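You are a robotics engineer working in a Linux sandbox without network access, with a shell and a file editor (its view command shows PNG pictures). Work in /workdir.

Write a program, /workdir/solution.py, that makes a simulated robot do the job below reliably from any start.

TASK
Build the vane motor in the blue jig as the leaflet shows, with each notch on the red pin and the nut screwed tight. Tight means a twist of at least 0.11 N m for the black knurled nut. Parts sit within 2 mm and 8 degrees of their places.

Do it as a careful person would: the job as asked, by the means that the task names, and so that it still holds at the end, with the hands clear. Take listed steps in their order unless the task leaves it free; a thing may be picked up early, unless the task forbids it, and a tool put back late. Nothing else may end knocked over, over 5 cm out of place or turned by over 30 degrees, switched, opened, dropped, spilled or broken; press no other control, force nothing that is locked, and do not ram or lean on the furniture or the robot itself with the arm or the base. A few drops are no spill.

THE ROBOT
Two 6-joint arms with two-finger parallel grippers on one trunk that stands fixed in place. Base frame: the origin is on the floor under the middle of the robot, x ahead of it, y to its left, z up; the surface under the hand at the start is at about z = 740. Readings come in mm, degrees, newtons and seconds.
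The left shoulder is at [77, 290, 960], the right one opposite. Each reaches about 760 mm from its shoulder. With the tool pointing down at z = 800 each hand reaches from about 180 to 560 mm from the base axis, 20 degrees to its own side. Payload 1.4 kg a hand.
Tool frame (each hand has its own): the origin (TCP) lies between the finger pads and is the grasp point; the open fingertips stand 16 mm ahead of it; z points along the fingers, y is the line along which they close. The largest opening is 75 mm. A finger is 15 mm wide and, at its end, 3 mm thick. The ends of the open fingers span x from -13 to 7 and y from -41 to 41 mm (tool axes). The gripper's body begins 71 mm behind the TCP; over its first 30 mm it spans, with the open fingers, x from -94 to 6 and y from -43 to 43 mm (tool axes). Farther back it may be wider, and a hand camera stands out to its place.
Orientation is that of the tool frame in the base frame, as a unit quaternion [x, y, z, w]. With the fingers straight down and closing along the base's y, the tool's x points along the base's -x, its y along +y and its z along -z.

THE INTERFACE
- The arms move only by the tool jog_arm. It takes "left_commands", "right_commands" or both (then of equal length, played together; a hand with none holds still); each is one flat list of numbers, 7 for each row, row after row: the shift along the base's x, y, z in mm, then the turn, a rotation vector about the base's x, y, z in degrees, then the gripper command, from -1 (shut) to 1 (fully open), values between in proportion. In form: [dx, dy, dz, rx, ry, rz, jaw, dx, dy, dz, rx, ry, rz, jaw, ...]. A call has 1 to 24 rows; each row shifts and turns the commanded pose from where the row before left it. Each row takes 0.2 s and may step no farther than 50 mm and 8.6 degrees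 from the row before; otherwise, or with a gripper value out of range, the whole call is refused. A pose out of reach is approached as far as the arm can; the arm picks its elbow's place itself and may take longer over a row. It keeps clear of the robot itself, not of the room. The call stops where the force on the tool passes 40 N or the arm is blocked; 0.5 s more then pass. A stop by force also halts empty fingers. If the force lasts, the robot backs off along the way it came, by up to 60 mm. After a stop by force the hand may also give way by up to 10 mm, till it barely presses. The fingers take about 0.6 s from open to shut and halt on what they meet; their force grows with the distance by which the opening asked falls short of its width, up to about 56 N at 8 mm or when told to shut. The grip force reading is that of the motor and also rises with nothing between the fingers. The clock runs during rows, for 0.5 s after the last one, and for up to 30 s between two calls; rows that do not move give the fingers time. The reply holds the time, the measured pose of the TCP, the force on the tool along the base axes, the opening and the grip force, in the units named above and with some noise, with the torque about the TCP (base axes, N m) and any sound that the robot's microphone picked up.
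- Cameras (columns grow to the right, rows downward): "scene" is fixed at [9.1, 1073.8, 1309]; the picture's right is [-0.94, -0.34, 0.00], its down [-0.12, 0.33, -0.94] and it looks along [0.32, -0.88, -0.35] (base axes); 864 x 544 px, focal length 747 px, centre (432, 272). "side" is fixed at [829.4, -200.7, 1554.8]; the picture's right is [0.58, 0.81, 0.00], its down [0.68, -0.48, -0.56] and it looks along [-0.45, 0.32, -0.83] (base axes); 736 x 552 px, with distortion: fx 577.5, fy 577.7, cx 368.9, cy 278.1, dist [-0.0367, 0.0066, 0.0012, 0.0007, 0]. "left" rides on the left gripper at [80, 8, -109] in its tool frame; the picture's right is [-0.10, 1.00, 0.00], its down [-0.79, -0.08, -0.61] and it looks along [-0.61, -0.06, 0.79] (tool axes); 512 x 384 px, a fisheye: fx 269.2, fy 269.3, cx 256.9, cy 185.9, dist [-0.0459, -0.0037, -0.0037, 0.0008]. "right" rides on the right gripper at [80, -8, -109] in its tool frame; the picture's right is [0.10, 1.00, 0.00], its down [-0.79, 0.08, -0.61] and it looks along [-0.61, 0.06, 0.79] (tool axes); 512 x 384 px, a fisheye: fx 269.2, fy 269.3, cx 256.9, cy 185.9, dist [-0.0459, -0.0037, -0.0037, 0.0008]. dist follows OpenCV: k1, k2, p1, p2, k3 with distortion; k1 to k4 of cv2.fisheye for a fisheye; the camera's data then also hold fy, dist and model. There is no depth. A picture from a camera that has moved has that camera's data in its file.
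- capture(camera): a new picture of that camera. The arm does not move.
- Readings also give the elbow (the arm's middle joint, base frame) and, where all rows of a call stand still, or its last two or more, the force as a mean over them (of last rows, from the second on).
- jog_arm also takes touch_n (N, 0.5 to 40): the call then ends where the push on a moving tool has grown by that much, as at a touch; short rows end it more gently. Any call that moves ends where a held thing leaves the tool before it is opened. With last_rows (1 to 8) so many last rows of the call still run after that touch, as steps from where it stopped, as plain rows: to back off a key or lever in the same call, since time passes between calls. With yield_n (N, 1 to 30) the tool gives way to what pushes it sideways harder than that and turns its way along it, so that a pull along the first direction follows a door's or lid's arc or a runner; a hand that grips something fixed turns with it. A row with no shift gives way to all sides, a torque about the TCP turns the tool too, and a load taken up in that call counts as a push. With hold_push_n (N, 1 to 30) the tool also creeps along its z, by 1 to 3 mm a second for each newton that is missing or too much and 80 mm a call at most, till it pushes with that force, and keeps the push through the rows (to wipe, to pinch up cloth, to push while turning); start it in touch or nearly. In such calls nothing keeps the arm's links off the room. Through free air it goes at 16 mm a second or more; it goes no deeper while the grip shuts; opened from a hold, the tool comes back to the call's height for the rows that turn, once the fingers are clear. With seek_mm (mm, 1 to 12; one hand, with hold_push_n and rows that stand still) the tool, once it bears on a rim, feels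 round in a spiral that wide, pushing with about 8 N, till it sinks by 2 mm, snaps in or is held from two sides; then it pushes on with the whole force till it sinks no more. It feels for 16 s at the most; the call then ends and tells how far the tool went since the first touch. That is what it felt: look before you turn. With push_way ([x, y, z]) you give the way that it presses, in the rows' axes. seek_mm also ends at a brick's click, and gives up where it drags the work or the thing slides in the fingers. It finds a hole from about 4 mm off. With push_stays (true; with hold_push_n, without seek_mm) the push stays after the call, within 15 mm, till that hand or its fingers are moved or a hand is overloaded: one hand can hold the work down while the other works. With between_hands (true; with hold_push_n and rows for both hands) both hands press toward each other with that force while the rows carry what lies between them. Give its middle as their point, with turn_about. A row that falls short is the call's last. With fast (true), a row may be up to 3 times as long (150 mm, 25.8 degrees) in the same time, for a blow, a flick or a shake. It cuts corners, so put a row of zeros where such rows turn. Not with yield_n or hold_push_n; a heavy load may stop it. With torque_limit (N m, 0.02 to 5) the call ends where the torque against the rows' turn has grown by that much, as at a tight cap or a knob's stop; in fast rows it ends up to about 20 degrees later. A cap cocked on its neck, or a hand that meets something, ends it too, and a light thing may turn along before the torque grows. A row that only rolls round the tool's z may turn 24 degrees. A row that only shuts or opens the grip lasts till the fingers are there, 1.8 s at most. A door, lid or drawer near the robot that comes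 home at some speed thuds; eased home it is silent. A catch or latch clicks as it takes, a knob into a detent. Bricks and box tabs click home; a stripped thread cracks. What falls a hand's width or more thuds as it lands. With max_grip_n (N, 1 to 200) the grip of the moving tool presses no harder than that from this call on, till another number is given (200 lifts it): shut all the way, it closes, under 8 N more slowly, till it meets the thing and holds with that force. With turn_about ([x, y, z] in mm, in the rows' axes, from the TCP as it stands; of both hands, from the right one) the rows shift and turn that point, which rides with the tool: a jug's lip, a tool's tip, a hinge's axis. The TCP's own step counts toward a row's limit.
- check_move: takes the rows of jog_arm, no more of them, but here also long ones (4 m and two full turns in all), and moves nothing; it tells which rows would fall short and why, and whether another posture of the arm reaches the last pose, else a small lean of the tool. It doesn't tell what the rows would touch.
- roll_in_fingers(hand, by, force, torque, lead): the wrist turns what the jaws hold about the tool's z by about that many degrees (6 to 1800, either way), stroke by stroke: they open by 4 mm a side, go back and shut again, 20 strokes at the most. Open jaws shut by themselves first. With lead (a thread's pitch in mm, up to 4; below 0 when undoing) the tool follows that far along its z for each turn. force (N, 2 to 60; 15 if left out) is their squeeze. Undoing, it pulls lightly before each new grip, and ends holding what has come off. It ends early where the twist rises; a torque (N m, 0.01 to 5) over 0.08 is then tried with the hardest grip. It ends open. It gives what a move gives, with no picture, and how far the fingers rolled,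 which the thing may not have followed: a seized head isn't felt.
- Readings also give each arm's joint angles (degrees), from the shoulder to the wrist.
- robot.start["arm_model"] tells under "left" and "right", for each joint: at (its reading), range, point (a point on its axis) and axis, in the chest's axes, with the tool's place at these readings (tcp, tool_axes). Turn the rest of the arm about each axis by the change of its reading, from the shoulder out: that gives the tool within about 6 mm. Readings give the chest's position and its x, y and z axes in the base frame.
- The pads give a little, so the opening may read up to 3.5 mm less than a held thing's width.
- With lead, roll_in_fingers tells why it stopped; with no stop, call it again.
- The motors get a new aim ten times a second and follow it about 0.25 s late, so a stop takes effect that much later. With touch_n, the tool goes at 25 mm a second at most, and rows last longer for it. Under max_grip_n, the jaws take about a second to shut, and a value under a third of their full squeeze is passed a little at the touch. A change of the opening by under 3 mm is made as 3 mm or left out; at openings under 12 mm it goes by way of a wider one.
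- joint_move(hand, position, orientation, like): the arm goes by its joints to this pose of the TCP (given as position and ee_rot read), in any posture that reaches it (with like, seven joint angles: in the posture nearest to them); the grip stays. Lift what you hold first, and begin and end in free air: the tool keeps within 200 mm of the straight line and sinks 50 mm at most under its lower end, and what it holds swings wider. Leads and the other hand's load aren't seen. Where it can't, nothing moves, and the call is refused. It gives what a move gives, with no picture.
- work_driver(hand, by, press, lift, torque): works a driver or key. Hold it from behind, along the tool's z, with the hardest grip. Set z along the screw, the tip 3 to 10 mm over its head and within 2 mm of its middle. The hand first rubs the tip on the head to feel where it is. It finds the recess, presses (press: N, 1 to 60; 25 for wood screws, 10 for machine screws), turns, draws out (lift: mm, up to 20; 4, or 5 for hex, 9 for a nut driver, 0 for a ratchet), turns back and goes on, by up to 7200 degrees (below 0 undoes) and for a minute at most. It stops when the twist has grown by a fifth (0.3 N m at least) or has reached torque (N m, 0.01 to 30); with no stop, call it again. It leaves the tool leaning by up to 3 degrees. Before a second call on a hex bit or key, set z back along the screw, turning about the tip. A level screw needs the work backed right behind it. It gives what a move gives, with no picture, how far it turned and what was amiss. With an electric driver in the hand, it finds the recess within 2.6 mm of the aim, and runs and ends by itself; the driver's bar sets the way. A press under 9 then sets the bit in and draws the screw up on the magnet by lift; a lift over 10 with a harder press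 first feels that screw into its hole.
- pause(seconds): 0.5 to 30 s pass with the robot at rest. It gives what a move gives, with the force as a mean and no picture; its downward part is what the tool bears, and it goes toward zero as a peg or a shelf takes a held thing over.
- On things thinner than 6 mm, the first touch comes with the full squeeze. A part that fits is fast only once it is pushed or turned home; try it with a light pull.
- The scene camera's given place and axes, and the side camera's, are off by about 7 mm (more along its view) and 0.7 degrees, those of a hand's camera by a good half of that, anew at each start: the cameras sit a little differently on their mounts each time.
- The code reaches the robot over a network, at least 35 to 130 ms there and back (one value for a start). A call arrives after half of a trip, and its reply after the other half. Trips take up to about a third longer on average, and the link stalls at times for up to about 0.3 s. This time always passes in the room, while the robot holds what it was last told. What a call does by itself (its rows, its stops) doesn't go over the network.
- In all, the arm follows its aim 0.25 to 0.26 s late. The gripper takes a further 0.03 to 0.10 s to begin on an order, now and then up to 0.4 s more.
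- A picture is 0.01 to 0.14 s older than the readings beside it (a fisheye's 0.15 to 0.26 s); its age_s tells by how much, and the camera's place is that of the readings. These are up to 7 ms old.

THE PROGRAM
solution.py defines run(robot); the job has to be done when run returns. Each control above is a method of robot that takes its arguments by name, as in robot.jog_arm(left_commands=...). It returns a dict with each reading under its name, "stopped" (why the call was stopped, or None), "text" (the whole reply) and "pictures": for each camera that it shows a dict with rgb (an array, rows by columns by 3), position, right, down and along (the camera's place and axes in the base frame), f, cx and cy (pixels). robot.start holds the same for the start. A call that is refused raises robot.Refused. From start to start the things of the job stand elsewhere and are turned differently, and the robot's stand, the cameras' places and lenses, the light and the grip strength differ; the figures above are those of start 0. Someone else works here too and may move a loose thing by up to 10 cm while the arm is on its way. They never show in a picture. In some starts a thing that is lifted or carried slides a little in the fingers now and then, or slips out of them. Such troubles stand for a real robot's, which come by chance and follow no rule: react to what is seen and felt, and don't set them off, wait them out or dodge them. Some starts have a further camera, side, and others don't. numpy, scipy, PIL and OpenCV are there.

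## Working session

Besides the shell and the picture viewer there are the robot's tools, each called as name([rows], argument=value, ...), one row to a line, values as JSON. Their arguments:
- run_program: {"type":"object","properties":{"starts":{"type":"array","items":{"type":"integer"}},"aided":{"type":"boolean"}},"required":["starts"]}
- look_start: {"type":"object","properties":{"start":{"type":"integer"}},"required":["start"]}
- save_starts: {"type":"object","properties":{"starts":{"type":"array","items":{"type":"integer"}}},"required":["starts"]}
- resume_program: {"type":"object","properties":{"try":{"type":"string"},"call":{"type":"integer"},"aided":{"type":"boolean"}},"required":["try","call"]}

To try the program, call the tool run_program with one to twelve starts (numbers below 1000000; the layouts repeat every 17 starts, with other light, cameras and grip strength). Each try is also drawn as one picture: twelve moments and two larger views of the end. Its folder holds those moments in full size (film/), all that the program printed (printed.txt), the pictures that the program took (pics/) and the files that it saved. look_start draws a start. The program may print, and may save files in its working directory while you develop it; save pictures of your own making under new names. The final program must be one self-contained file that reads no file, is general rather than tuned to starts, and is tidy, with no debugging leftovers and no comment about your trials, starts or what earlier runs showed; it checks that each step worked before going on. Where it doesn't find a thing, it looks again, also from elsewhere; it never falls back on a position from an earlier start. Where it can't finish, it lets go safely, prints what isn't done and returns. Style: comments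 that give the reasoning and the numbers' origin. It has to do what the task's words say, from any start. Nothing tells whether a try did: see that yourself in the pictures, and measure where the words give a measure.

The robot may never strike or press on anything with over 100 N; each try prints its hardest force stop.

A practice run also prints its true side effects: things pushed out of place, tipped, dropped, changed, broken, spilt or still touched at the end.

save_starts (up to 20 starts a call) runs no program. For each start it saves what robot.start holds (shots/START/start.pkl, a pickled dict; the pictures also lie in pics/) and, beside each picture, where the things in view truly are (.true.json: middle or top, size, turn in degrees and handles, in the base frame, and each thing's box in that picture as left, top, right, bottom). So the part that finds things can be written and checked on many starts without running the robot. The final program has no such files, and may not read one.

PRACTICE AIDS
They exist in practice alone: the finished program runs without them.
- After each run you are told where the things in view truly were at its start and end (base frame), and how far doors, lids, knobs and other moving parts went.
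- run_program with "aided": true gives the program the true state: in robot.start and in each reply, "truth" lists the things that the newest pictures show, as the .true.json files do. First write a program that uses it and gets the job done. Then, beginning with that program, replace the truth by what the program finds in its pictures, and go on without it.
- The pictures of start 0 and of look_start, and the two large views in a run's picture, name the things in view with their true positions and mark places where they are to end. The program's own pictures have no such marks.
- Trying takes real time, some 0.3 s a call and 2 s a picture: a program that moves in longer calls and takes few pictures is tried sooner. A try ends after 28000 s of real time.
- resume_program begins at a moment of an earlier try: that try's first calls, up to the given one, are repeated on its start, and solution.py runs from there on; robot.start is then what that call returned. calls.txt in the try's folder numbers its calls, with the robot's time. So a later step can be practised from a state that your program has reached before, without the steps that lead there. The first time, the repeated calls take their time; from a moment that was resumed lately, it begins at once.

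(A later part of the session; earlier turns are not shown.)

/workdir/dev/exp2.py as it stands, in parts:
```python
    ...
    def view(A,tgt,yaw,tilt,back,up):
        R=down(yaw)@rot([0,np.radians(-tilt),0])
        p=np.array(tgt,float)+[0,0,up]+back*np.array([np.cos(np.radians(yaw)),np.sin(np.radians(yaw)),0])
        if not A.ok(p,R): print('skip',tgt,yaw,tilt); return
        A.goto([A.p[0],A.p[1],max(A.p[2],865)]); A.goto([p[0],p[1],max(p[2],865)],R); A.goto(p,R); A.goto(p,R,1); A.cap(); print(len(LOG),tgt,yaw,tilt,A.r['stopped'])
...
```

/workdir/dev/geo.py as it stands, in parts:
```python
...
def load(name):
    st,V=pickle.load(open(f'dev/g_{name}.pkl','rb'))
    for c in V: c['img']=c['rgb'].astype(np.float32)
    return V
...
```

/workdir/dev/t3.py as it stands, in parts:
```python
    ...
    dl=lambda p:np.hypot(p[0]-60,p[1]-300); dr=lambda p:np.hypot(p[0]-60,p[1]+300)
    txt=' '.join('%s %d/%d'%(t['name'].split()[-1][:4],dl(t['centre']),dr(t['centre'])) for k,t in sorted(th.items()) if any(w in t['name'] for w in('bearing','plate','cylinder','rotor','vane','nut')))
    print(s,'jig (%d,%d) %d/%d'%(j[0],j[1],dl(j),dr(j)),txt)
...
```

View /workdir/pics/f.png

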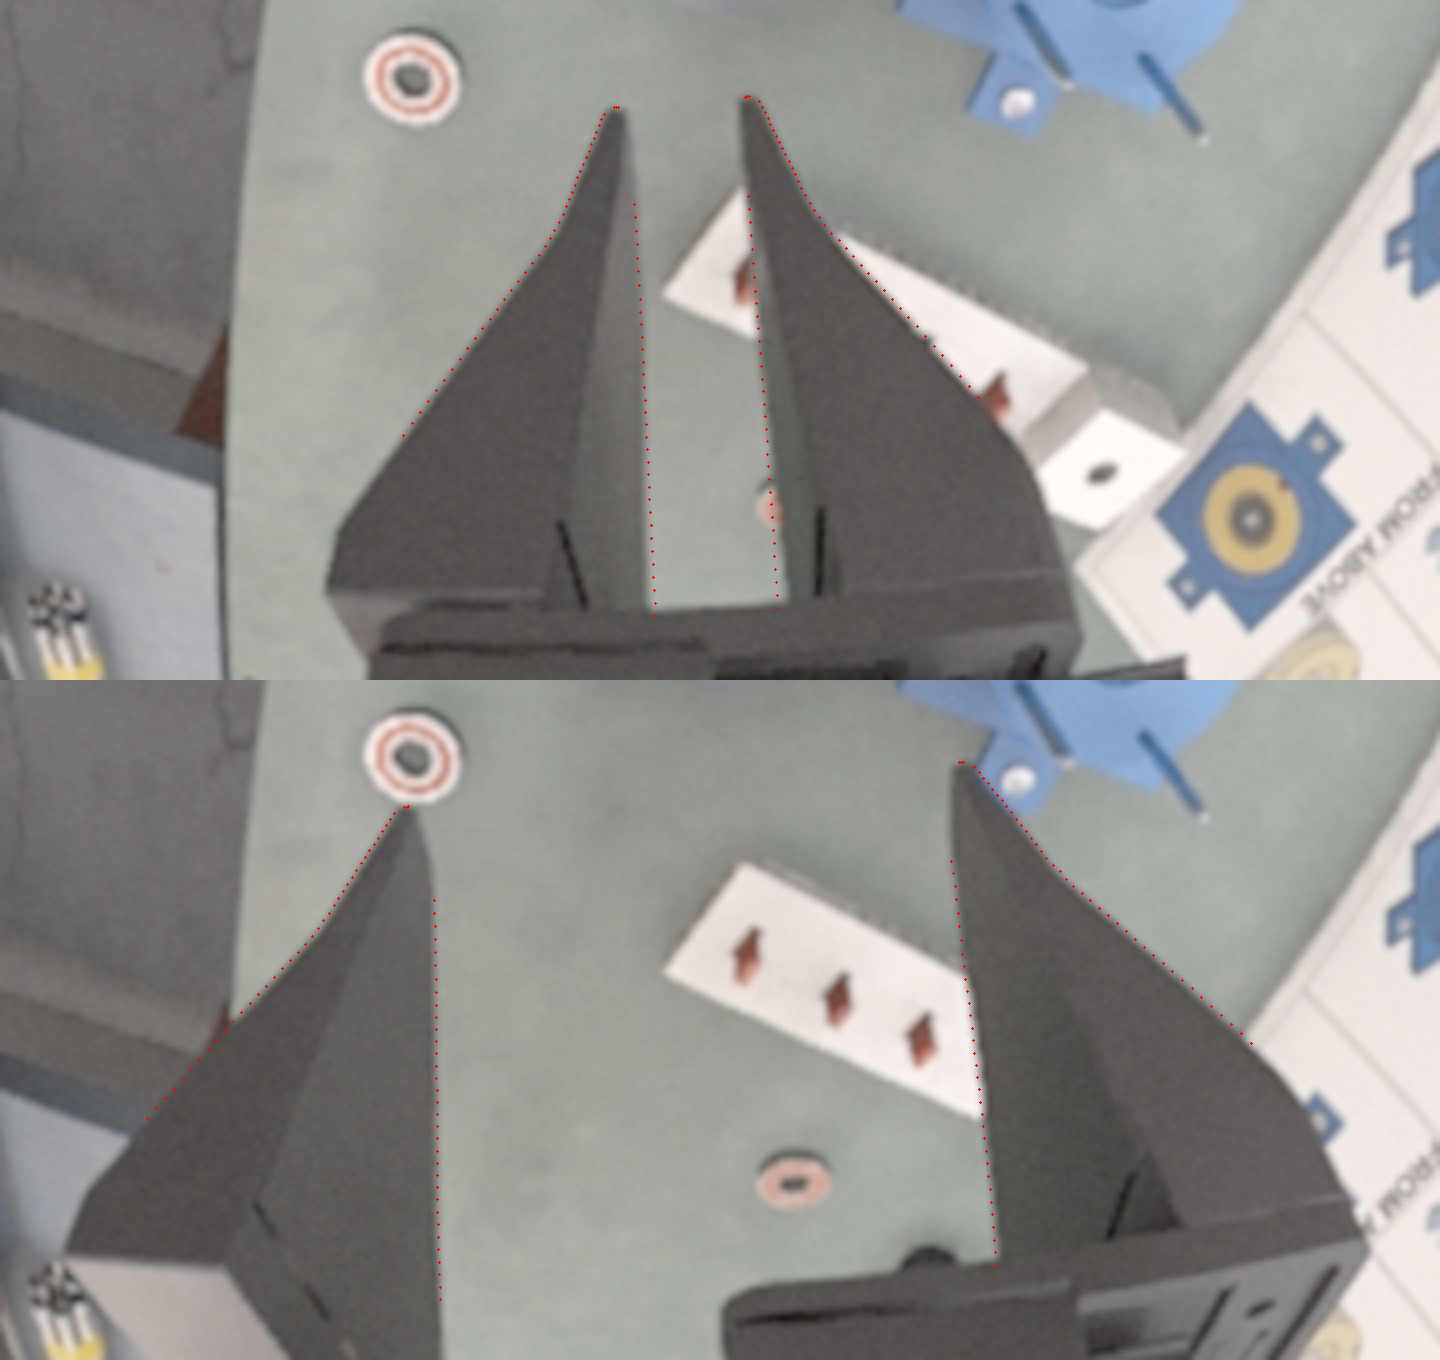

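```bash
cd /workdir
mkdir -p src && python3 - <<'E'
import pickle
st,L=pickle.load(open('/workdir/runs/005_start0/log.pkl','rb'))
c=[l for l in L if l[0]=='cap'][3][4]
print({k:v for k,v in c['pictures']['left'].items() if k!='rgb'}, c['text'])
print(st['arm_model']['left'])
E
cat > src/a_geometry.py <<'E'
"""Builds the vane motor in the blue jig, part by part, as the leaflet shows.

The arms are soft and their readings are degrees off, while the parts fit
within half a millimetre. So every thing is located by fitting the edges of its
model to the hand cameras' pictures, each arm is calibrated on the fixed jig,
and the last tenths of a millimetre are left to light contact.

Lengths are in mm. Poses are 4 x 4 matrices. Angles are in radians, except for
yaws, leans and the constants, which are in degrees.
"""
import cv2
import numpy as np

TABLE = 740.0  # height of the bench top, as the task gives it
UP = np.array([0.0, 0.0, 1.0])


class Trouble(Exception):
    """A step did not work; the text says what was seen or felt."""


# ---------------------------------------------------------------- poses

def rotation(vector):
    return cv2.Rodrigues(np.array(vector, float))[0]


def rotation_vector(matrix):
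    return cv2.Rodrigues(np.array(matrix, float))[0].ravel()


def pose(position=(0, 0, 0), axes=None):
    result = np.eye(4)
    result[:3, 3] = position
    if axes is not None:
        result[:3, :3] = axes
    return result


def upright(x, y, z, yaw=0.0):
    return pose((x, y, z), rotation(UP * np.radians(yaw)))


def inverse(frame):
    return pose(-frame[:3, 3] @ frame[:3, :3], frame[:3, :3].T)


def carry(frame, points):
    return np.asarray(points) @ frame[:3, :3].T + frame[:3, 3]


def moved(frame, twist):
    """The frame shifted by twist[:3] and turned about its origin by twist[3:]."""
    return pose(frame[:3, 3] + twist[:3], rotation(twist[3:]) @ frame[:3, :3])


def raised(frame, height):
    return pose(UP * height) @ frame


def gap(start, end):
    """The twist that moves one frame onto another."""
    return np.r_[end[:3, 3] - start[:3, 3], rotation_vector(end[:3, :3] @ start[:3, :3].T)]


def yaw_of(frame):
    return np.degrees(np.arctan2(frame[1, 0] - frame[0, 1], frame[0, 0] + frame[1, 1]))


def tilt_of(frame):
    return np.degrees(np.arccos(np.clip(frame[2, 2], -1, 1)))


def wrapped(degrees, period=360):
    return (degrees + period / 2) % period - period / 2


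def apart(first, second):
    """Level distance between two frames."""
    return np.linalg.norm(first[:2, 3] - second[:2, 3])


def tool_axes(yaw, lean):
    """Fingers down with their wide side toward yaw, the tips swung forward by lean."""
    return (rotation(UP * np.radians(yaw)) @ np.diag([-1.0, 1, -1])
            @ rotation([0, -np.radians(lean), 0]))


def spread(shift, turn):
    """Six standard deviations of a pose, from millimetres and degrees."""
    return np.r_[np.ones(3) * shift, np.ones(3) * np.radians(turn)]


# ---------------------------------------------------------------- models of the things

SPACING = 1.6  # between samples on an edge: 3 pixels at the fingertips


class Prism:
    """An upright column, round (size is a radius) or square-cornered (two sides)."""

    def __init__(self, size, foot, top, at=(0, 0), mode='add'):
        self.round = np.isscalar(size)
        self.half = size if self.round else np.array(size) / 2
        self.foot, self.top, self.at, self.mode = foot, top, np.array(at, float), mode

    def holds(self, points):
        x, y, z = points[:, 0] - self.at[0], points[:, 1] - self.at[1], points[:, 2]
        if self.round:
            within = x * x + y * y < self.half ** 2
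        else:
            within = (np.abs(x) < self.half[0]) & (np.abs(y) < self.half[1])
        return within & (z > self.foot) & (z < self.top)

    def levels(self):
        """Heights at which upright edges are sampled; too short ones are left out."""
        count = int((self.top - self.foot) / SPACING)
        return np.linspace(self.foot, self.top, count + 2)[1:-1] if count > 2 else []

    def edges(self):
        """Rows of a point and the normals of the two faces that meet in it."""
        if self.round:
            angles = np.linspace(0, 2 * np.pi, int(2 * np.pi * self.half / SPACING) + 4, False)
            rim = [(self.half * n, n) for n in np.c_[np.cos(angles), np.sin(angles)]]
        else:
            rim = [(self.half * (side * n + along * n[::-1]), side * n)
                   for n in np.eye(2) for side in (1, -1)
                   for along in np.linspace(-1, 1, int(2 * self.half @ n[::-1] / SPACING) + 3)[1:-1]]
        rows = [[*(xy + self.at), z, *n, 0, *UP] for z in (self.foot, self.top) for xy, n in rim]
        if not self.round:
            rows += [[*(self.half * [x, y] + self.at), z, 1, 0, 0, 0, 1, 0]
                     for x in (1, -1) for y in (1, -1) for z in self.levels()]
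        return np.array(rows)


class Shape:
    """A thing made of prisms, with its foot at z = 0 and any notch toward +x."""

    def __init__(self, name, *prisms):
        self.name, self.prisms = name, prisms
        rows = [prism.edges() for prism in prisms]
        source = np.repeat(np.arange(len(rows)), [len(row) for row in rows])
        points, first, second = np.split(np.concatenate(rows), 3, axis=1)
        self.low, self.high = points.min(0) - 0.1, points.max(0) + 0.1
        self.radius = np.linalg.norm(points[:, :2], axis=1).max()
        # A real edge has matter in one or three of the four quarters round it.
        quarters = sum(self.holds(points + 0.05 * (a * first + b * second)).astype(int)
                       for a in (1, -1) for b in (1, -1))
        painted = np.array([p.mode == 'paint' for p in prisms])[source] & (quarters == 2)
        real = (quarters % 2 == 1) | (painted & ~self.holds(points + 0.05 * UP))
        self.points, self.tangents = points[real], np.cross(second, first)[real]
        self.source = source[real]
        # The outline is what shows from straight above, and so from most sides.
        self.outline = (self.tangents[:, 2] == 0) & (self.points[:, 2] > 1)
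        for way in ([0.1, 0, 1], [-0.1, 0, 1], [0, 0.1, 1], [0, -0.1, 1]):
            self.outline &= ~self.hides(self.points, 1e4 * np.array(way))

    def holds(self, points):
        result = ((points > self.low) & (points < self.high)).all(-1)
        near, solid = points[result], np.zeros(result.sum(), bool)
        for prism in self.prisms:
            if prism.mode != 'paint':
                solid[prism.holds(near)] = prism.mode == 'add'
        result[result] = solid
        return result

    def hides(self, points, eye):
        """Which points (in this shape's frame) it hides from the eye."""
        rays = eye - points
        rays /= np.linalg.norm(rays, axis=1)[:, None]
        steps = np.r_[0.3, 1, np.arange(2, 110, 1.7)]
        return self.holds(points[:, None] + rays[:, None] * steps[:, None]).any(1)

    def seen_from(self, eye):
        """Points, tangents and prism numbers of the edges and silhouettes in view."""
        rows = [np.c_[self.points, self.tangents, self.source]]
        for number, prism in enumerate(self.prisms):
            if prism.round and prism.mode == 'add':
                way = eye[:2] - prism.at
                opening = np.arccos(min(1, prism.half / np.linalg.norm(way)))
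                for angle in np.arctan2(way[1], way[0]) + np.array([opening, -opening]):
                    xy = prism.at + prism.half * np.array([np.cos(angle), np.sin(angle)])
                    rows += [[[*xy, z, *UP, number]] for z in prism.levels()]
        rows = np.concatenate(rows)
        rows = rows[~self.hides(rows[:, :3], eye)]
        return rows[:, :3], rows[:, 3:6], rows[:, 6]


# The sizes were measured by fitting these models to pictures from many sides.
RED_PIN = (27.74, 0)
JIG = Shape(
    'jig', Prism((89, 89), 0, 5.7), Prism((133, 23), 0, 4.7),
    Prism(4.15, 4.7, 7.4, (57, 0)), Prism(4.15, 4.7, 7.4, (-57, 0)), Prism(39.7, 5.7, 23.7),
    Prism(15.6, 19.5, 23.7, mode='cut'), Prism((9.5, 9.5), 8, 19.5, mode='cut'),
    Prism(2.3, 23.7, 64, RED_PIN),
    Prism(2.42, 23.7, 64, (-24.26, 20.55)), Prism(2.42, 23.7, 64, (-24.26, -20.55)))
BEARING = Shape('bearing', Prism(14, 0, 8), Prism(6.5, 0, 8, mode='cut'),
                Prism(11.8, 0, 8, mode='paint'), Prism(8.4, 0, 8, mode='paint'))
LOWER_PLATE = Shape('lower plate', Prism(29, 0, 10), Prism(7, 0, 10, mode='cut'),
                    Prism((8, 6.1), 0, 10, (28.6, 0), 'cut'))
UPPER_PLATE = Shape('upper plate', *LOWER_PLATE.prisms, Prism(15.6, 6, 10, mode='cut'))
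CYLINDER = Shape('cylinder', Prism(29, 0, 24), Prism(22.4, 0, 24, (-2, 0), 'cut'),
                 Prism((8, 6.1), 0, 24, (28.6, 0), 'cut'))
ROTOR = Shape(
    'rotor', Prism(19.7, 26.2, 49.5),
    *(Prism((14, 4.8), 26.2, 49.5, (x, 0), 'cut') for x in (16.2, -16.2)),
    *(Prism((4.8, 14), 26.2, 49.5, (0, y), 'cut') for y in (16.2, -16.2)),
    Prism(5.9, 49.5, 62.5), Prism(3.8, 62.5, 76), Prism(5.9, 12, 26.2), Prism((8, 8), 0, 12))
VANE = Shape('vane', Prism((10, 4), 0, 23))
NUT = Shape('nut', Prism(13.4, 5.5, 16), Prism(11.1, 0, 5.5), Prism(3.7, 0, 16, mode='cut'))
HOLDER = Shape('holder', Prism((192, 48), 0, 10.7), Prism((48, 48), 0, 32.7, (72, 0)),
               Prism(6.5, 10, 32.7, (72, 0), 'cut'))
VANE_SEATS = [upright(-80 + 34 * k, 0, 4, 90) for k in range(4)]  # in the holder's frame


class Thing:
    """A shape and where it is believed to be."""

    def __init__(self, shape, frame):
        self.shape, self.frame = shape, frame


class Fingers:
    """The gripper at one opening, in the tool frame, as measured in its own pictures."""

    DEPTHS = [-16, 0, 8, 12, 20, 35, 52]                 # behind the TCP
    THICK = [2.8, 5.6, 6.9, 7.7, 11.05, 17.2, 24.5]
    BACK = [-7, -21, -29, -33, -41, -60, -96]            # the wide side's edge
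    FRONT = 7                                            # the flat side, toward the camera

    def __init__(self, opening):
        self.half = opening / 2

    def corners(self, side):
        return np.array([[x, side * (self.half + y), -depth]
                         for depth, thick, back in zip(self.DEPTHS, self.THICK, self.BACK)
                         for x, y in ((self.FRONT, 0), (self.FRONT, thick), (back, 0))])

    def clearance(self, points):
        """About how far the nearest of the points is from fingers, body and camera."""
        x, y, depth = points[:, 0], np.abs(points[:, 1]) - self.half, -points[:, 2]
        finger = np.max([x - self.FRONT, 0.7 * (np.interp(depth, self.DEPTHS, self.BACK) - x),
                         -y, y - np.interp(depth, self.DEPTHS, self.THICK), -16 - depth], axis=0)
        body = np.max([50 - depth, x - 10, -98 - x, y + self.half - 65], axis=0)
        camera = np.linalg.norm(points - [86, 0, -117], axis=1) - 36
        return min(finger.min(), body.min(), camera.min())

    def seen_from(self, eye):
        """The silhouettes: the flat side's outer edge, the inner face's far edge, the tip."""
        rows = []
        for side in (1, -1):
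            outer = np.arange(-14.5, 42, 1.5)
            outer = np.c_[0 * outer + self.FRONT,
                          side * (self.half + np.interp(outer, self.DEPTHS, self.THICK)), -outer]
            inner = np.linspace([-12, side * (self.half + 0.7), 11], [-40, side * (self.half + 0.7), -30], 25)
            tip = np.linspace([7, side * (self.half + 1.2), 16], [7, side * (self.half + 1.8), 16], 8)
            rows += [np.c_[line, np.gradient(line, axis=0)] for line in (outer, inner, tip)]
        rows = np.concatenate(rows)
        return rows[:, :3], rows[:, 3:] / np.linalg.norm(rows[:, 3:], axis=1)[:, None], 0 * rows[:, 0]


E
cd src && time python3 -c "
exec(open('a_geometry.py').read())
for s in (JIG,BEARING,LOWER_PLATE,UPPER_PLATE,CYLINDER,ROTOR,VANE,NUT,HOLDER): print(s.name,len(s.points),s.outline.sum(),len(s.seen_from(np.array([50,30,150.]))[0]),s.radius)"
```

```text
{'position': array([386.8, 152.8, 904.8]), 'right': array([0.4072, 0.9118, 0.0546]), 'down': array([ 0.3194, -0.1981,  0.9267]), 'along': array([ 0.8557, -0.3599, -0.3718]), 'f': 269.2, 'cx': 256.9, 'cy': 185.9, 'fy': 269.3, 'dist': array([-0.0459, -0.0037, -0.0037,  0.0008]), 'model': 'fisheye', 'age_s': 0.194} taken
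{'at': [29.21, 12.37, 0.0, 89.72, 77.42, 90.08, 29.07], 'range': [[-148.0, 173.0], [-88.0, 118.0], [0.0, 0.0], [2.0, 175.0], [-88.0, 88.0], [2.0, 178.0], [-118.0, 118.0]], 'point': [[60.0, 300.0, -40.9], [77.4, 290.2, 0.0], [77.4, 290.2, 0.0], [126.8, 262.6, 257.9], [346.9, 139.6, 265.2], [381.9, 120.0, 191.6], [347.7, 139.2, 155.9]], 'axis': [[0.0, 0.0, -1.0], [0.488, 0.8729, 0.0], [0.0, 0.0, 0.0], [0.488, 0.8729, 0.0], [0.488, 0.8729, 0.0], [0.8728, -0.4879, 0.0085], [-0.0081, 0.0029, 1.0]], 'slides': [False, False, False, False, False, False, False], 'tcp': [304.8, 138.9, 24.6], 'tool_axes': [[-1.0, 0.0024, -0.0081], [0.0024, 1.0, -0.0029], [0.0081, -0.0029, -1.0]]}
jig 1286 633 934 67.25699893877217
bearing 260 173 221 14.000000000000002
lower plate 322 155 229 32.74236552236261
upper plate 421 189 301 32.74236552236261
cylinder 460 215 349 32.74236552236261
rotor 604 181 292 23.323807579381203
vane 96 20 72 5.385164807134504
nut 242 74 114 13.400000000000002
holder 884 364 576 98.95453501482385
real	0m0.289s
user	0m0.359s
sys	0m0.028s
```

```bash
cd /workdir && python3 - <<'E'
s=open('src/a_geometry.py').read()
s=s.replace("        self.radius = np.linalg.norm(points[:, :2], axis=1).max()\n","")
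s=s.replace("        self.source = source[real]\n","        self.source = source[real]\n        self.radius = np.linalg.norm(self.points[:, :2], axis=1).max()\n")
open('src/a_geometry.py','w').write(s)
E
cat > src/b_vision.py <<'E'
# ---------------------------------------------------------------- pictures

def sample(image, pixels, kind=cv2.INTER_LINEAR):
    """The image at a two-dimensional array of pixel positions; zero outside it."""
    return cv2.remap(image, pixels.astype(np.float32), None, kind)


def edge_field(image, blur):
    """Per pixel the cosine and sine of twice the gradient's angle, faded where it is weak."""
    smooth = cv2.GaussianBlur(image, (0, 0), blur)
    dx, dy = (cv2.Sobel(smooth, cv2.CV_32F, *order, scale=1 / 8) for order in ((1, 0), (0, 1)))
    xx, yy, xy = (dx * dx).sum(2), (dy * dy).sum(2), (dx * dy).sum(2)
    return np.dstack([xx - yy, 2 * xy]) / (xx + yy + 12)[..., None]


class Picture:
    """One picture of a hand camera. Its place follows the arm's newest calibration."""

    def __init__(self, arm, data):
        self.arm, self.lens = arm, data
        self.rgb = data['rgb'].astype(np.float32)
        self.joints = arm.solve(camera_frame(data) @ inverse(arm.mount), arm.joints)[0]
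        self.fingers = Fingers(arm.opening)
        self.edges = edge_field(self.rgb, 0.9)
        self.free = self.free_part()
        self.locate()

    def locate(self):
        self.tool = self.arm.truly(self.joints)
        self.camera = self.tool @ self.arm.eye()

    def free_part(self):
        """1 where neither the gripper (all rows from 268 on) nor the lens's rim shows."""
        rows, columns = np.indices(self.rgb.shape[:2])
        hidden = (rows > 268) | (np.hypot(columns - self.lens['cx'], rows - self.lens['cy']) > 262)
        hidden = hidden.astype(np.uint8)
        for side in (1, -1):
            corners = self.through_lens(carry(inverse(self.arm.eye()), self.fingers.corners(side)))
            for k in range(0, len(corners) - 3, 3):
                cv2.fillConvexPoly(hidden, cv2.convexHull(np.int32(corners[k:k + 6].round())), 1)
        hidden[[0, -1]] = hidden[:, [0, -1]] = 1
        return 1 - cv2.dilate(hidden, np.ones((5, 5))).astype(np.float32)

    def through_lens(self, points):
        radius = np.hypot(points[..., 0], points[..., 1]) + 1e-9
        angle = np.minimum(np.arctan2(radius, points[..., 2]), 1.4)
        scale = angle * np.polyval([*self.lens['dist'][::-1], 1], angle * angle) / radius
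        return np.stack([self.lens['f'] * scale * points[..., 0] + self.lens['cx'],
                         self.lens['fy'] * scale * points[..., 1] + self.lens['cy']], -1)

    def project(self, points):
        return self.through_lens(carry(inverse(self.camera), points))

    def shows(self, points):
        return sample(self.free, self.project(points)[None])[0] > 0.9

    def colours(self, points):
        return sample(self.rgb, self.project(points)[None])[0]

    def across(self, points, tangents):
        """Pixels of edge points, the edges' normals there, and the pixels per mm along them."""
        pixels = self.project(points)
        along = (self.project(points + 0.01 * tangents) - pixels) / 0.01
        length = np.linalg.norm(along, axis=1) + 1e-9
        return pixels, along[:, ::-1] * [1, -1] / length[:, None], length

    def nearest_edges(self, pixels, normals, reach):
        """How far along each normal the likeliest edge lies, and how strong it is."""
        steps = np.arange(-reach - 1, reach + 1.01, 0.5)
        line = pixels[:, None] + normals[:, None] * steps[:, None]
        profile = sum(sample(self.rgb, line + k * normals[:, None, ::-1] * [1, -1], cv2.INTER_CUBIC)
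                      for k in (-1, 0, 1)) / 3
        change = (profile[:, 3:] - profile[:, :-3]) / 1.5
        slope = np.linalg.norm(change, axis=2)
        before, peak, after = slope[:, :-2], slope[:, 1:-1], slope[:, 2:]
        strength = np.where((peak > before) & (peak >= after) & (peak > 3.5), peak, 0)
        offset = steps[1:-4] + 0.75 + np.clip(
            0.25 * (before - after) / np.minimum(before - 2 * peak + after, -1e-6), -0.5, 0.5)
        # The lens spreads the brighter side over the darker one by up to a quarter pixel.
        offset += 0.17 * np.sign(change.sum(2))[:, 1:-1] * np.minimum(strength / 40, 1.5)
        merit = strength / (strength + 10) * np.exp(-0.5 * (offset / (0.6 * reach)) ** 2)
        best = np.arange(len(pixels)), merit.argmax(1)
        return offset[best], strength[best]


def camera_frame(data):
    axes = np.array([data['right'], data['down'], data['along']]).T
    return pose(data['position'], rotation(rotation_vector(axes)))


def usable_edges(shape, frame, picture, blockers):
    """The shape's edge samples that nothing hides and no neighbouring edge blurs."""
    eye = picture.camera[:3, 3]
    points, tangents, source = shape.seen_from(carry(inverse(frame), eye))
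    world = carry(frame, points)
    good = picture.shows(world) | isinstance(shape, Fingers)
    for thing in blockers:
        if good.any():
            local = inverse(thing.frame)
            good[good] = ~thing.shape.hides(carry(local, world[good]), carry(local, eye))
    pixels, normals, length = picture.across(world[good], tangents[good] @ frame[:3, :3].T)
    aside = np.abs(normals @ pixels.T - (normals * pixels).sum(1)[:, None])
    close = np.linalg.norm(pixels[:, None] - pixels, axis=2) ** 2 - aside ** 2 < 1.6 ** 2
    good[good] = ~(close & (aside > 0.7) & (aside < 2.8)).any(1) & (length > 0.3)
    return points[good], tangents[good], source[good]


class Fit:
    """Pulls a shape from a guessed pose onto the edges in some pictures.

    doubt holds the guess's six standard deviations along the given axes. The
    results are frame, information (of the pictures alone, for one pixel of
    noise), count of samples, and support, the share of them that found an edge.
    """

    def __init__(self, shape, guess, pictures, doubt, axes=np.eye(3), blockers=(), reach=4):
        turn = np.kron(np.eye(2), axes)
        prior = turn @ np.diag(1 / doubt ** 2) @ turn.T
        self.frame = guess
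        for number, pixels in enumerate((reach, reach, 3, 2, 2)):
            if number % 2 == 0:
                edges = [usable_edges(shape, self.frame, p, blockers) for p in pictures]
            rows = [self.measure(p, *e, pixels) for p, e in zip(pictures, edges) if len(e[0])]
            rows = np.concatenate(rows) if rows else np.zeros((0, 9))
            slopes, offset, strength, self.source = rows[:, :6], *rows[:, 6:].T
            twist = np.zeros(6)
            for width in (0.5 * pixels, 0.3 * pixels, 0.2 * pixels):
                weight = strength / (strength + 15) / (1 + ((offset - slopes @ twist) / width) ** 2)
                self.information = slopes.T * weight @ slopes
                twist = np.linalg.solve(self.information + prior,
                                        slopes.T @ (weight * offset) + prior @ gap(self.frame, guess))
            self.frame = moved(self.frame, twist)
        self.found = (strength > 0) & (np.abs(offset - slopes @ twist) < 0.8)
        self.count = len(rows)
        self.support = self.found.sum() / (self.count + 5)

    def measure(self, picture, points, tangents, source, reach):
        world = carry(self.frame, points)
        pixels, normals, _ = picture.across(world, tangents @ self.frame[:3, :3].T)
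        slopes = np.stack([((picture.project(world + 0.01 * way) - pixels) * normals).sum(1) / 0.01
                           for way in np.eye(3)], 1)
        return np.column_stack([slopes, np.cross(world - self.frame[:3, 3], slopes),
                                *picture.nearest_edges(pixels, normals, reach), source])

    def support_of(self, prism):
        own = self.source == prism
        return self.found[own].sum() / (own.sum() + 3)


def search(shape, guess, pictures, span, step, yaws=(0,), most=120):
    """Poses round the guess, one for each yaw, the best match of the outline first."""
    line = np.linspace(-span, span, 2 * int(span / step) + 1)
    shifts = np.stack(np.meshgrid(line, line, [0]), -1).reshape(-1, 3)
    chosen = np.flatnonzero(shape.outline)[::shape.outline.sum() // most + 1]
    results = []
    for yaw in yaws:
        frame = guess @ upright(0, 0, 0, yaw)
        points = carry(frame, shape.points[chosen])
        match, count = 0, len(chosen) / 4  # a glimpse of a few samples is not a match
        for picture in pictures:
            x, y = picture.across(points, shape.tangents[chosen] @ frame[:3, :3].T)[1].T
            pixels = picture.project(points + shifts[:, None])
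            free = sample(picture.free, pixels)
            agreement = (sample(picture.edges, pixels) * np.c_[x * x - y * y, 2 * x * y]).sum(2)
            match, count = match + (agreement * free).sum(1), count + free.sum(1)
        score = match / count
        results.append((score.max(), pose(shifts[score.argmax()]) @ frame))
    return [frame for _, frame in sorted(results, key=lambda result: -result[0])]


E
cat > src/c_arm.py <<'E'
# ---------------------------------------------------------------- the arms

JOINTS = [0, 1, 3, 4, 5, 6]  # of the seven that the robot lists, one is fixed
# How far each joint trails its aim when it comes to rest, measured by small steps.
TRAIL = np.radians([0.2, 0.9, 0.6, 0.5, 0.35, 0.4])
# An arm's unknown errors, in this order, and how large each tends to be.
OFFSET, SAG, BASE, EYE = slice(0, 6), slice(6, 12), slice(12, 15), slice(15, 21)
ERROR_SIZES = np.r_[np.radians([2.5] * 6), np.radians([0.01, 0.3, 0.3, 0.6, 0.6, 0.01]) / 100,
                    [8, 5, 5], spread(4, 0.4)]


class Arm:
    """One arm: its kinematics, its calibration and its moves, all made in joint angles."""

    def __init__(self, robot, hand):
        self.robot, self.hand = robot, hand
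        self.side = 1 if hand == 'left' else -1
        start = robot.start
        model = start['arm_model'][hand]
        chest = pose(start['chest position'], np.array(start['chest axes']).T)
        self.zero = np.radians(model['at'])[JOINTS]
        self.limits = np.radians(model['range'])[JOINTS].T
        self.pivots = carry(chest, model['point'])[JOINTS]
        axes = np.array(model['axis'])[JOINTS] @ chest[:3, :3].T
        self.axes = axes / np.linalg.norm(axes, axis=1)[:, None]
        self.home = chest @ pose(model['tcp'], rotation(rotation_vector(np.array(model['tool_axes']).T)))
        self.mount = inverse(self.home) @ camera_frame(start['pictures'][hand])
        self.errors = np.zeros(len(ERROR_SIZES))
        self.joints, self.aim = self.zero.copy(), self.zero.copy()
        self.jaw = 1.0
        self.take(start)

    # ---- kinematics as the motors read it

    def chain(self, joints):
        """The tool's pose, and its twist for a unit turn of each joint."""
        frame, pivots, axes = np.eye(4), [], []
        for pivot, axis, angle in zip(self.pivots, self.axes, joints - self.zero):
            pivots.append(carry(frame, pivot))
            axes.append(frame[:3, :3] @ axis)
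            turn = rotation(axis * angle)
            frame = frame @ pose(pivot - turn @ pivot, turn)
        tool = frame @ self.home
        return tool, np.c_[np.cross(axes, tool[:3, 3] - pivots), axes].T

    def solve(self, frame, joints):
        """Joint angles for a pose, starting from the given ones, and whether they reach it."""
        weight = np.array([1, 1, 1, 200, 200, 200])
        for _ in range(20):
            tool, slopes = self.chain(joints)
            error, slopes = gap(tool, frame) * weight, slopes * weight[:, None]
            size = np.linalg.norm(error)
            if size < 0.01:
                return joints, True
            step = np.linalg.solve(slopes.T @ slopes + np.eye(6) * min(100, 5 * size), slopes.T @ error)
            joints = np.clip(joints + step * min(1, 0.6 / np.abs(step).max()), *self.limits)
        return joints, False

    # ---- kinematics as it truly is

    def levers(self, joints):
        """The lever of the hand's weight about each joint; the weight sits 100 mm behind the TCP."""
        tool, slopes = self.chain(joints)
        return -(slopes[:3] + np.cross(slopes[3:].T, -100 * tool[:3, 2]).T)[2]

    def true_joints(self, joints):
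        joints = joints + self.errors[OFFSET]
        return joints + self.errors[SAG] * self.levers(joints)

    def truly(self, joints):
        return pose(self.errors[BASE]) @ self.chain(self.true_joints(joints))[0]

    def eye(self):
        """The camera in the tool frame."""
        return moved(self.mount, self.errors[EYE])

    def tool(self):
        return self.truly(self.joints)

    def joints_for(self, frame, margin=0.0):
        """The readings at which the tool is truly there, or None if it cannot be.

        The elbow stays bent by 15 degrees: a straighter arm cannot be steered along its length.
        """
        way = frame[:2, 3] - self.pivots[0, :2]
        azimuth = np.degrees(np.arctan2(way[1], way[0]))
        yaw = yaw_of(frame @ np.diag([-1.0, 1, -1, 1]))
        if np.linalg.norm(way) > 720 or abs(wrapped(yaw - azimuth)) > 130:
            return None
        guess = np.radians([-self.side * azimuth, 40, 75, 60, 90, self.side * wrapped(yaw - azimuth)])
        joints, reached = self.solve(pose(-self.errors[BASE]) @ frame, guess)
        joints = joints - self.errors[SAG] * self.levers(joints) - self.errors[OFFSET]
        low = np.maximum(self.limits[0], np.radians([-180, -180, 15, -180, 0, -180]))
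        room = min((joints - low).min(), (self.limits[1] - joints).min())
        return joints if reached and room > np.radians(margin) else None

    # ---- moves

    def take(self, reply):
        """Keeps the readings of a reply. The pose is steadier than the angles that it lists."""
        self.reply = reply
        x, y, z, w = reply[self.hand + '_ee_rot']
        way = np.array([x, y, z])
        turn = 2 * np.arctan2(np.linalg.norm(way), w) * way / np.linalg.norm(way)
        listed = np.radians(reply[self.hand + '_joint angles'])[JOINTS]
        self.joints = self.solve(pose(reply[self.hand + '_position'], rotation(turn)), listed)[0]
        self.opening = reply[self.hand + '_grip_width']

    def send(self, aims, **options):
        """Plays joint aims, one for each row, as the steps of the pose that jog_arm takes."""
        for first in range(0, len(aims), 24):
            rows, last = [], self.chain(self.aim)[0]
            for aim in aims[first:first + 24]:
                self.aim = np.clip(aim, *self.limits)
                frame = self.chain(self.aim)[0]
                step, last = gap(last, frame), frame
                rows += [*step[:3], *np.degrees(step[3:]), self.jaw]
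            self.take(self.robot.jog_arm(**{self.hand + '_commands': np.array(rows).tolist()}, **options))
            if self.reply['stopped'] or 'out of reach' in self.reply['text']:
                raise Trouble(f"the {self.hand} arm fell short ({self.reply['stopped']})")

    def glide(self, path, speed=150, rest=2):
        """Follows joint waypoints at up to speed (mm/s) and 35 degrees a second, easing in and out."""
        path = np.array([self.aim, *path])
        rows = []
        for start, end in zip(path, path[1:]):
            twist = self.chain((start + end) / 2)[1] @ (end - start)
            rows.append(max(np.linalg.norm(twist[:3]) / (0.2 * speed),
                            np.degrees(np.linalg.norm(twist[3:])) / 7, 1e-3))
        marks = np.r_[0, np.cumsum(rows)]
        count = int(marks[-1] + 2) if marks[-1] < 4 else int(marks[-1] + 4)
        pace = np.minimum(np.minimum(np.arange(count) + 1, count - np.arange(count)), 3)
        at = np.cumsum(pace) / pace.sum() * marks[-1]
        aims = np.stack([np.interp(at, marks, column) for column in path.T], 1)
        self.send([*aims, *[path[-1]] * rest])

    def swing(self, goal):
        """Goes by the joints through free air."""
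        self.glide([goal + TRAIL * np.tanh((goal - self.joints) / TRAIL)])

    def look(self):
        return Picture(self, self.robot.capture(camera=self.hand)['pictures'][self.hand])


E
cat > dev/wrap.py <<'E'


# ======== practice wrapper ========
import pickle as _pk, traceback as _tb, time as _time
class _Log:
    def __init__(s,robot): s.r=robot; s.start=robot.start; s.Refused=robot.Refused; s.log=[]; s.notes=[]
    def __getattr__(s,name):
        f=getattr(s.r,name)
        def g(**k):
            r=f(**k); s.log.append((name,k,r)); return r
        return g
_run=run
def run(robot):
    global LOG
    LOG=_Log(robot); t=_time.process_time()
    try: _run(LOG)
    except Exception: _tb.print_exc()
    print('calls',len(LOG.log),'cpu %.0f'%(_time.process_time()-t))
    _pk.dump((LOG.start,LOG.log,LOG.notes),open('log.pkl','wb'))
E
cat > dev/exp3.py <<'E'
def run(robot):
    arms=[Arm(robot,h) for h in('left','right')]
    for A in arms: A.swing(A.joints_for(pose((250,330*A.side,960),tool_axes(0,0))))
    for A in arms:
        for x,y,z,yaw,lean in ((250,180,950,0,0),(370,160,940,-10,5),(460,140,930,-15,15),(400,60,930,-35,15)):
            q=A.joints_for(pose((x,y*A.side,z),tool_axes(yaw*A.side,lean)),2)
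            if q is None: print('no',x,y); continue
            A.swing(q); A.look()
        A.swing(A.joints_for(pose((250,330*A.side,960),tool_axes(0,0))))
    A=arms[0]; rng=np.random.default_rng(1)
    if robot.start['left_position'][1]>400 or robot.start['left_position'][0]>300:
      for x,y,yaw in ((440,140,70),(380,150,-20)):
        A.swing(A.joints_for(pose((x,y,850),tool_axes(yaw,5)))); q0=A.joints.copy()
        for i in range(70):
            q=A.joints.copy(); amp=np.radians([.5,1.3,.8,.8,.8,.8])*rng.uniform(.5,2.2,6)*np.where(rng.uniform(-1,1,6)*.02>q-q0,1,-1)*(rng.uniform(size=6)<.5)
            A.send([q+amp,q,q]); LOG.notes.append((q,amp,A.joints.copy()))
E
cat src/a_geometry.py src/b_vision.py src/c_arm.py dev/exp3.py dev/wrap.py > solution.py && python3 - <<'E'
import pickle,time
exec(open('/workdir/solution.py').read())
class R: start=pickle.load(open('/workdir/shots/0/start.pkl','rb'))
np.set_printoptions(precision=2,suppress=True,linewidth=200)
for h in('left','right'):
    A=Arm(R,h); print(np.degrees(A.joints),A.mount[:3,3])
    for x,y,z,yaw,lean in ((250,330,960,0,0),(250,180,950,0,0),(370,160,940,-10,5),(460,140,930,-15,15),(400,60,930,-35,15),(440,140,850,70,5),(700,0,800,0,0)):
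        t=time.time();q=A.joints_for(pose((x,y*A.side,z),tool_axes(yaw*A.side,lean)),2); print(None if q is None else np.degrees(q),round(time.time()-t,4))
E
```

```text
[29.2  12.27 89.87 77.24 90.08 29.08] [  79.74    7.29 -108.57]
[ -7.33  -7.68 116.32  71.35  90.    -7.34] 0.0014
[ 27.12  -1.51 112.96  68.55  90.    27.12] 0.0012
[23.16 20.25 89.1  65.78 91.14 13.1 ] 0.001
[21.79 31.85 74.38 58.87 91.75  6.56] 0.0011
[35.2  28.26 79.86 56.88 90.05  0.19] 0.001
[18.74 35.46 87.18 57.24 95.   88.74] 0.001
None 0.0043
[25.53  6.19 91.55 81.91 89.53 25.3 ] [  79.99   -7.77 -109.97]
[ -7.29  -7.69 116.33  71.35  90.    -7.29] 0.0013
[ 27.15  -1.49 112.94  68.55  90.    27.15] 0.0012
[23.18 20.27 89.07 65.79 91.14 13.13] 0.001
[21.81 31.87 74.34 58.89 91.76  6.58] 0.001
[35.21 28.29 79.8  56.9  90.06  0.21] 0.001
[18.76 35.48 87.15 57.26 95.   88.75] 0.001
None 0.004
```

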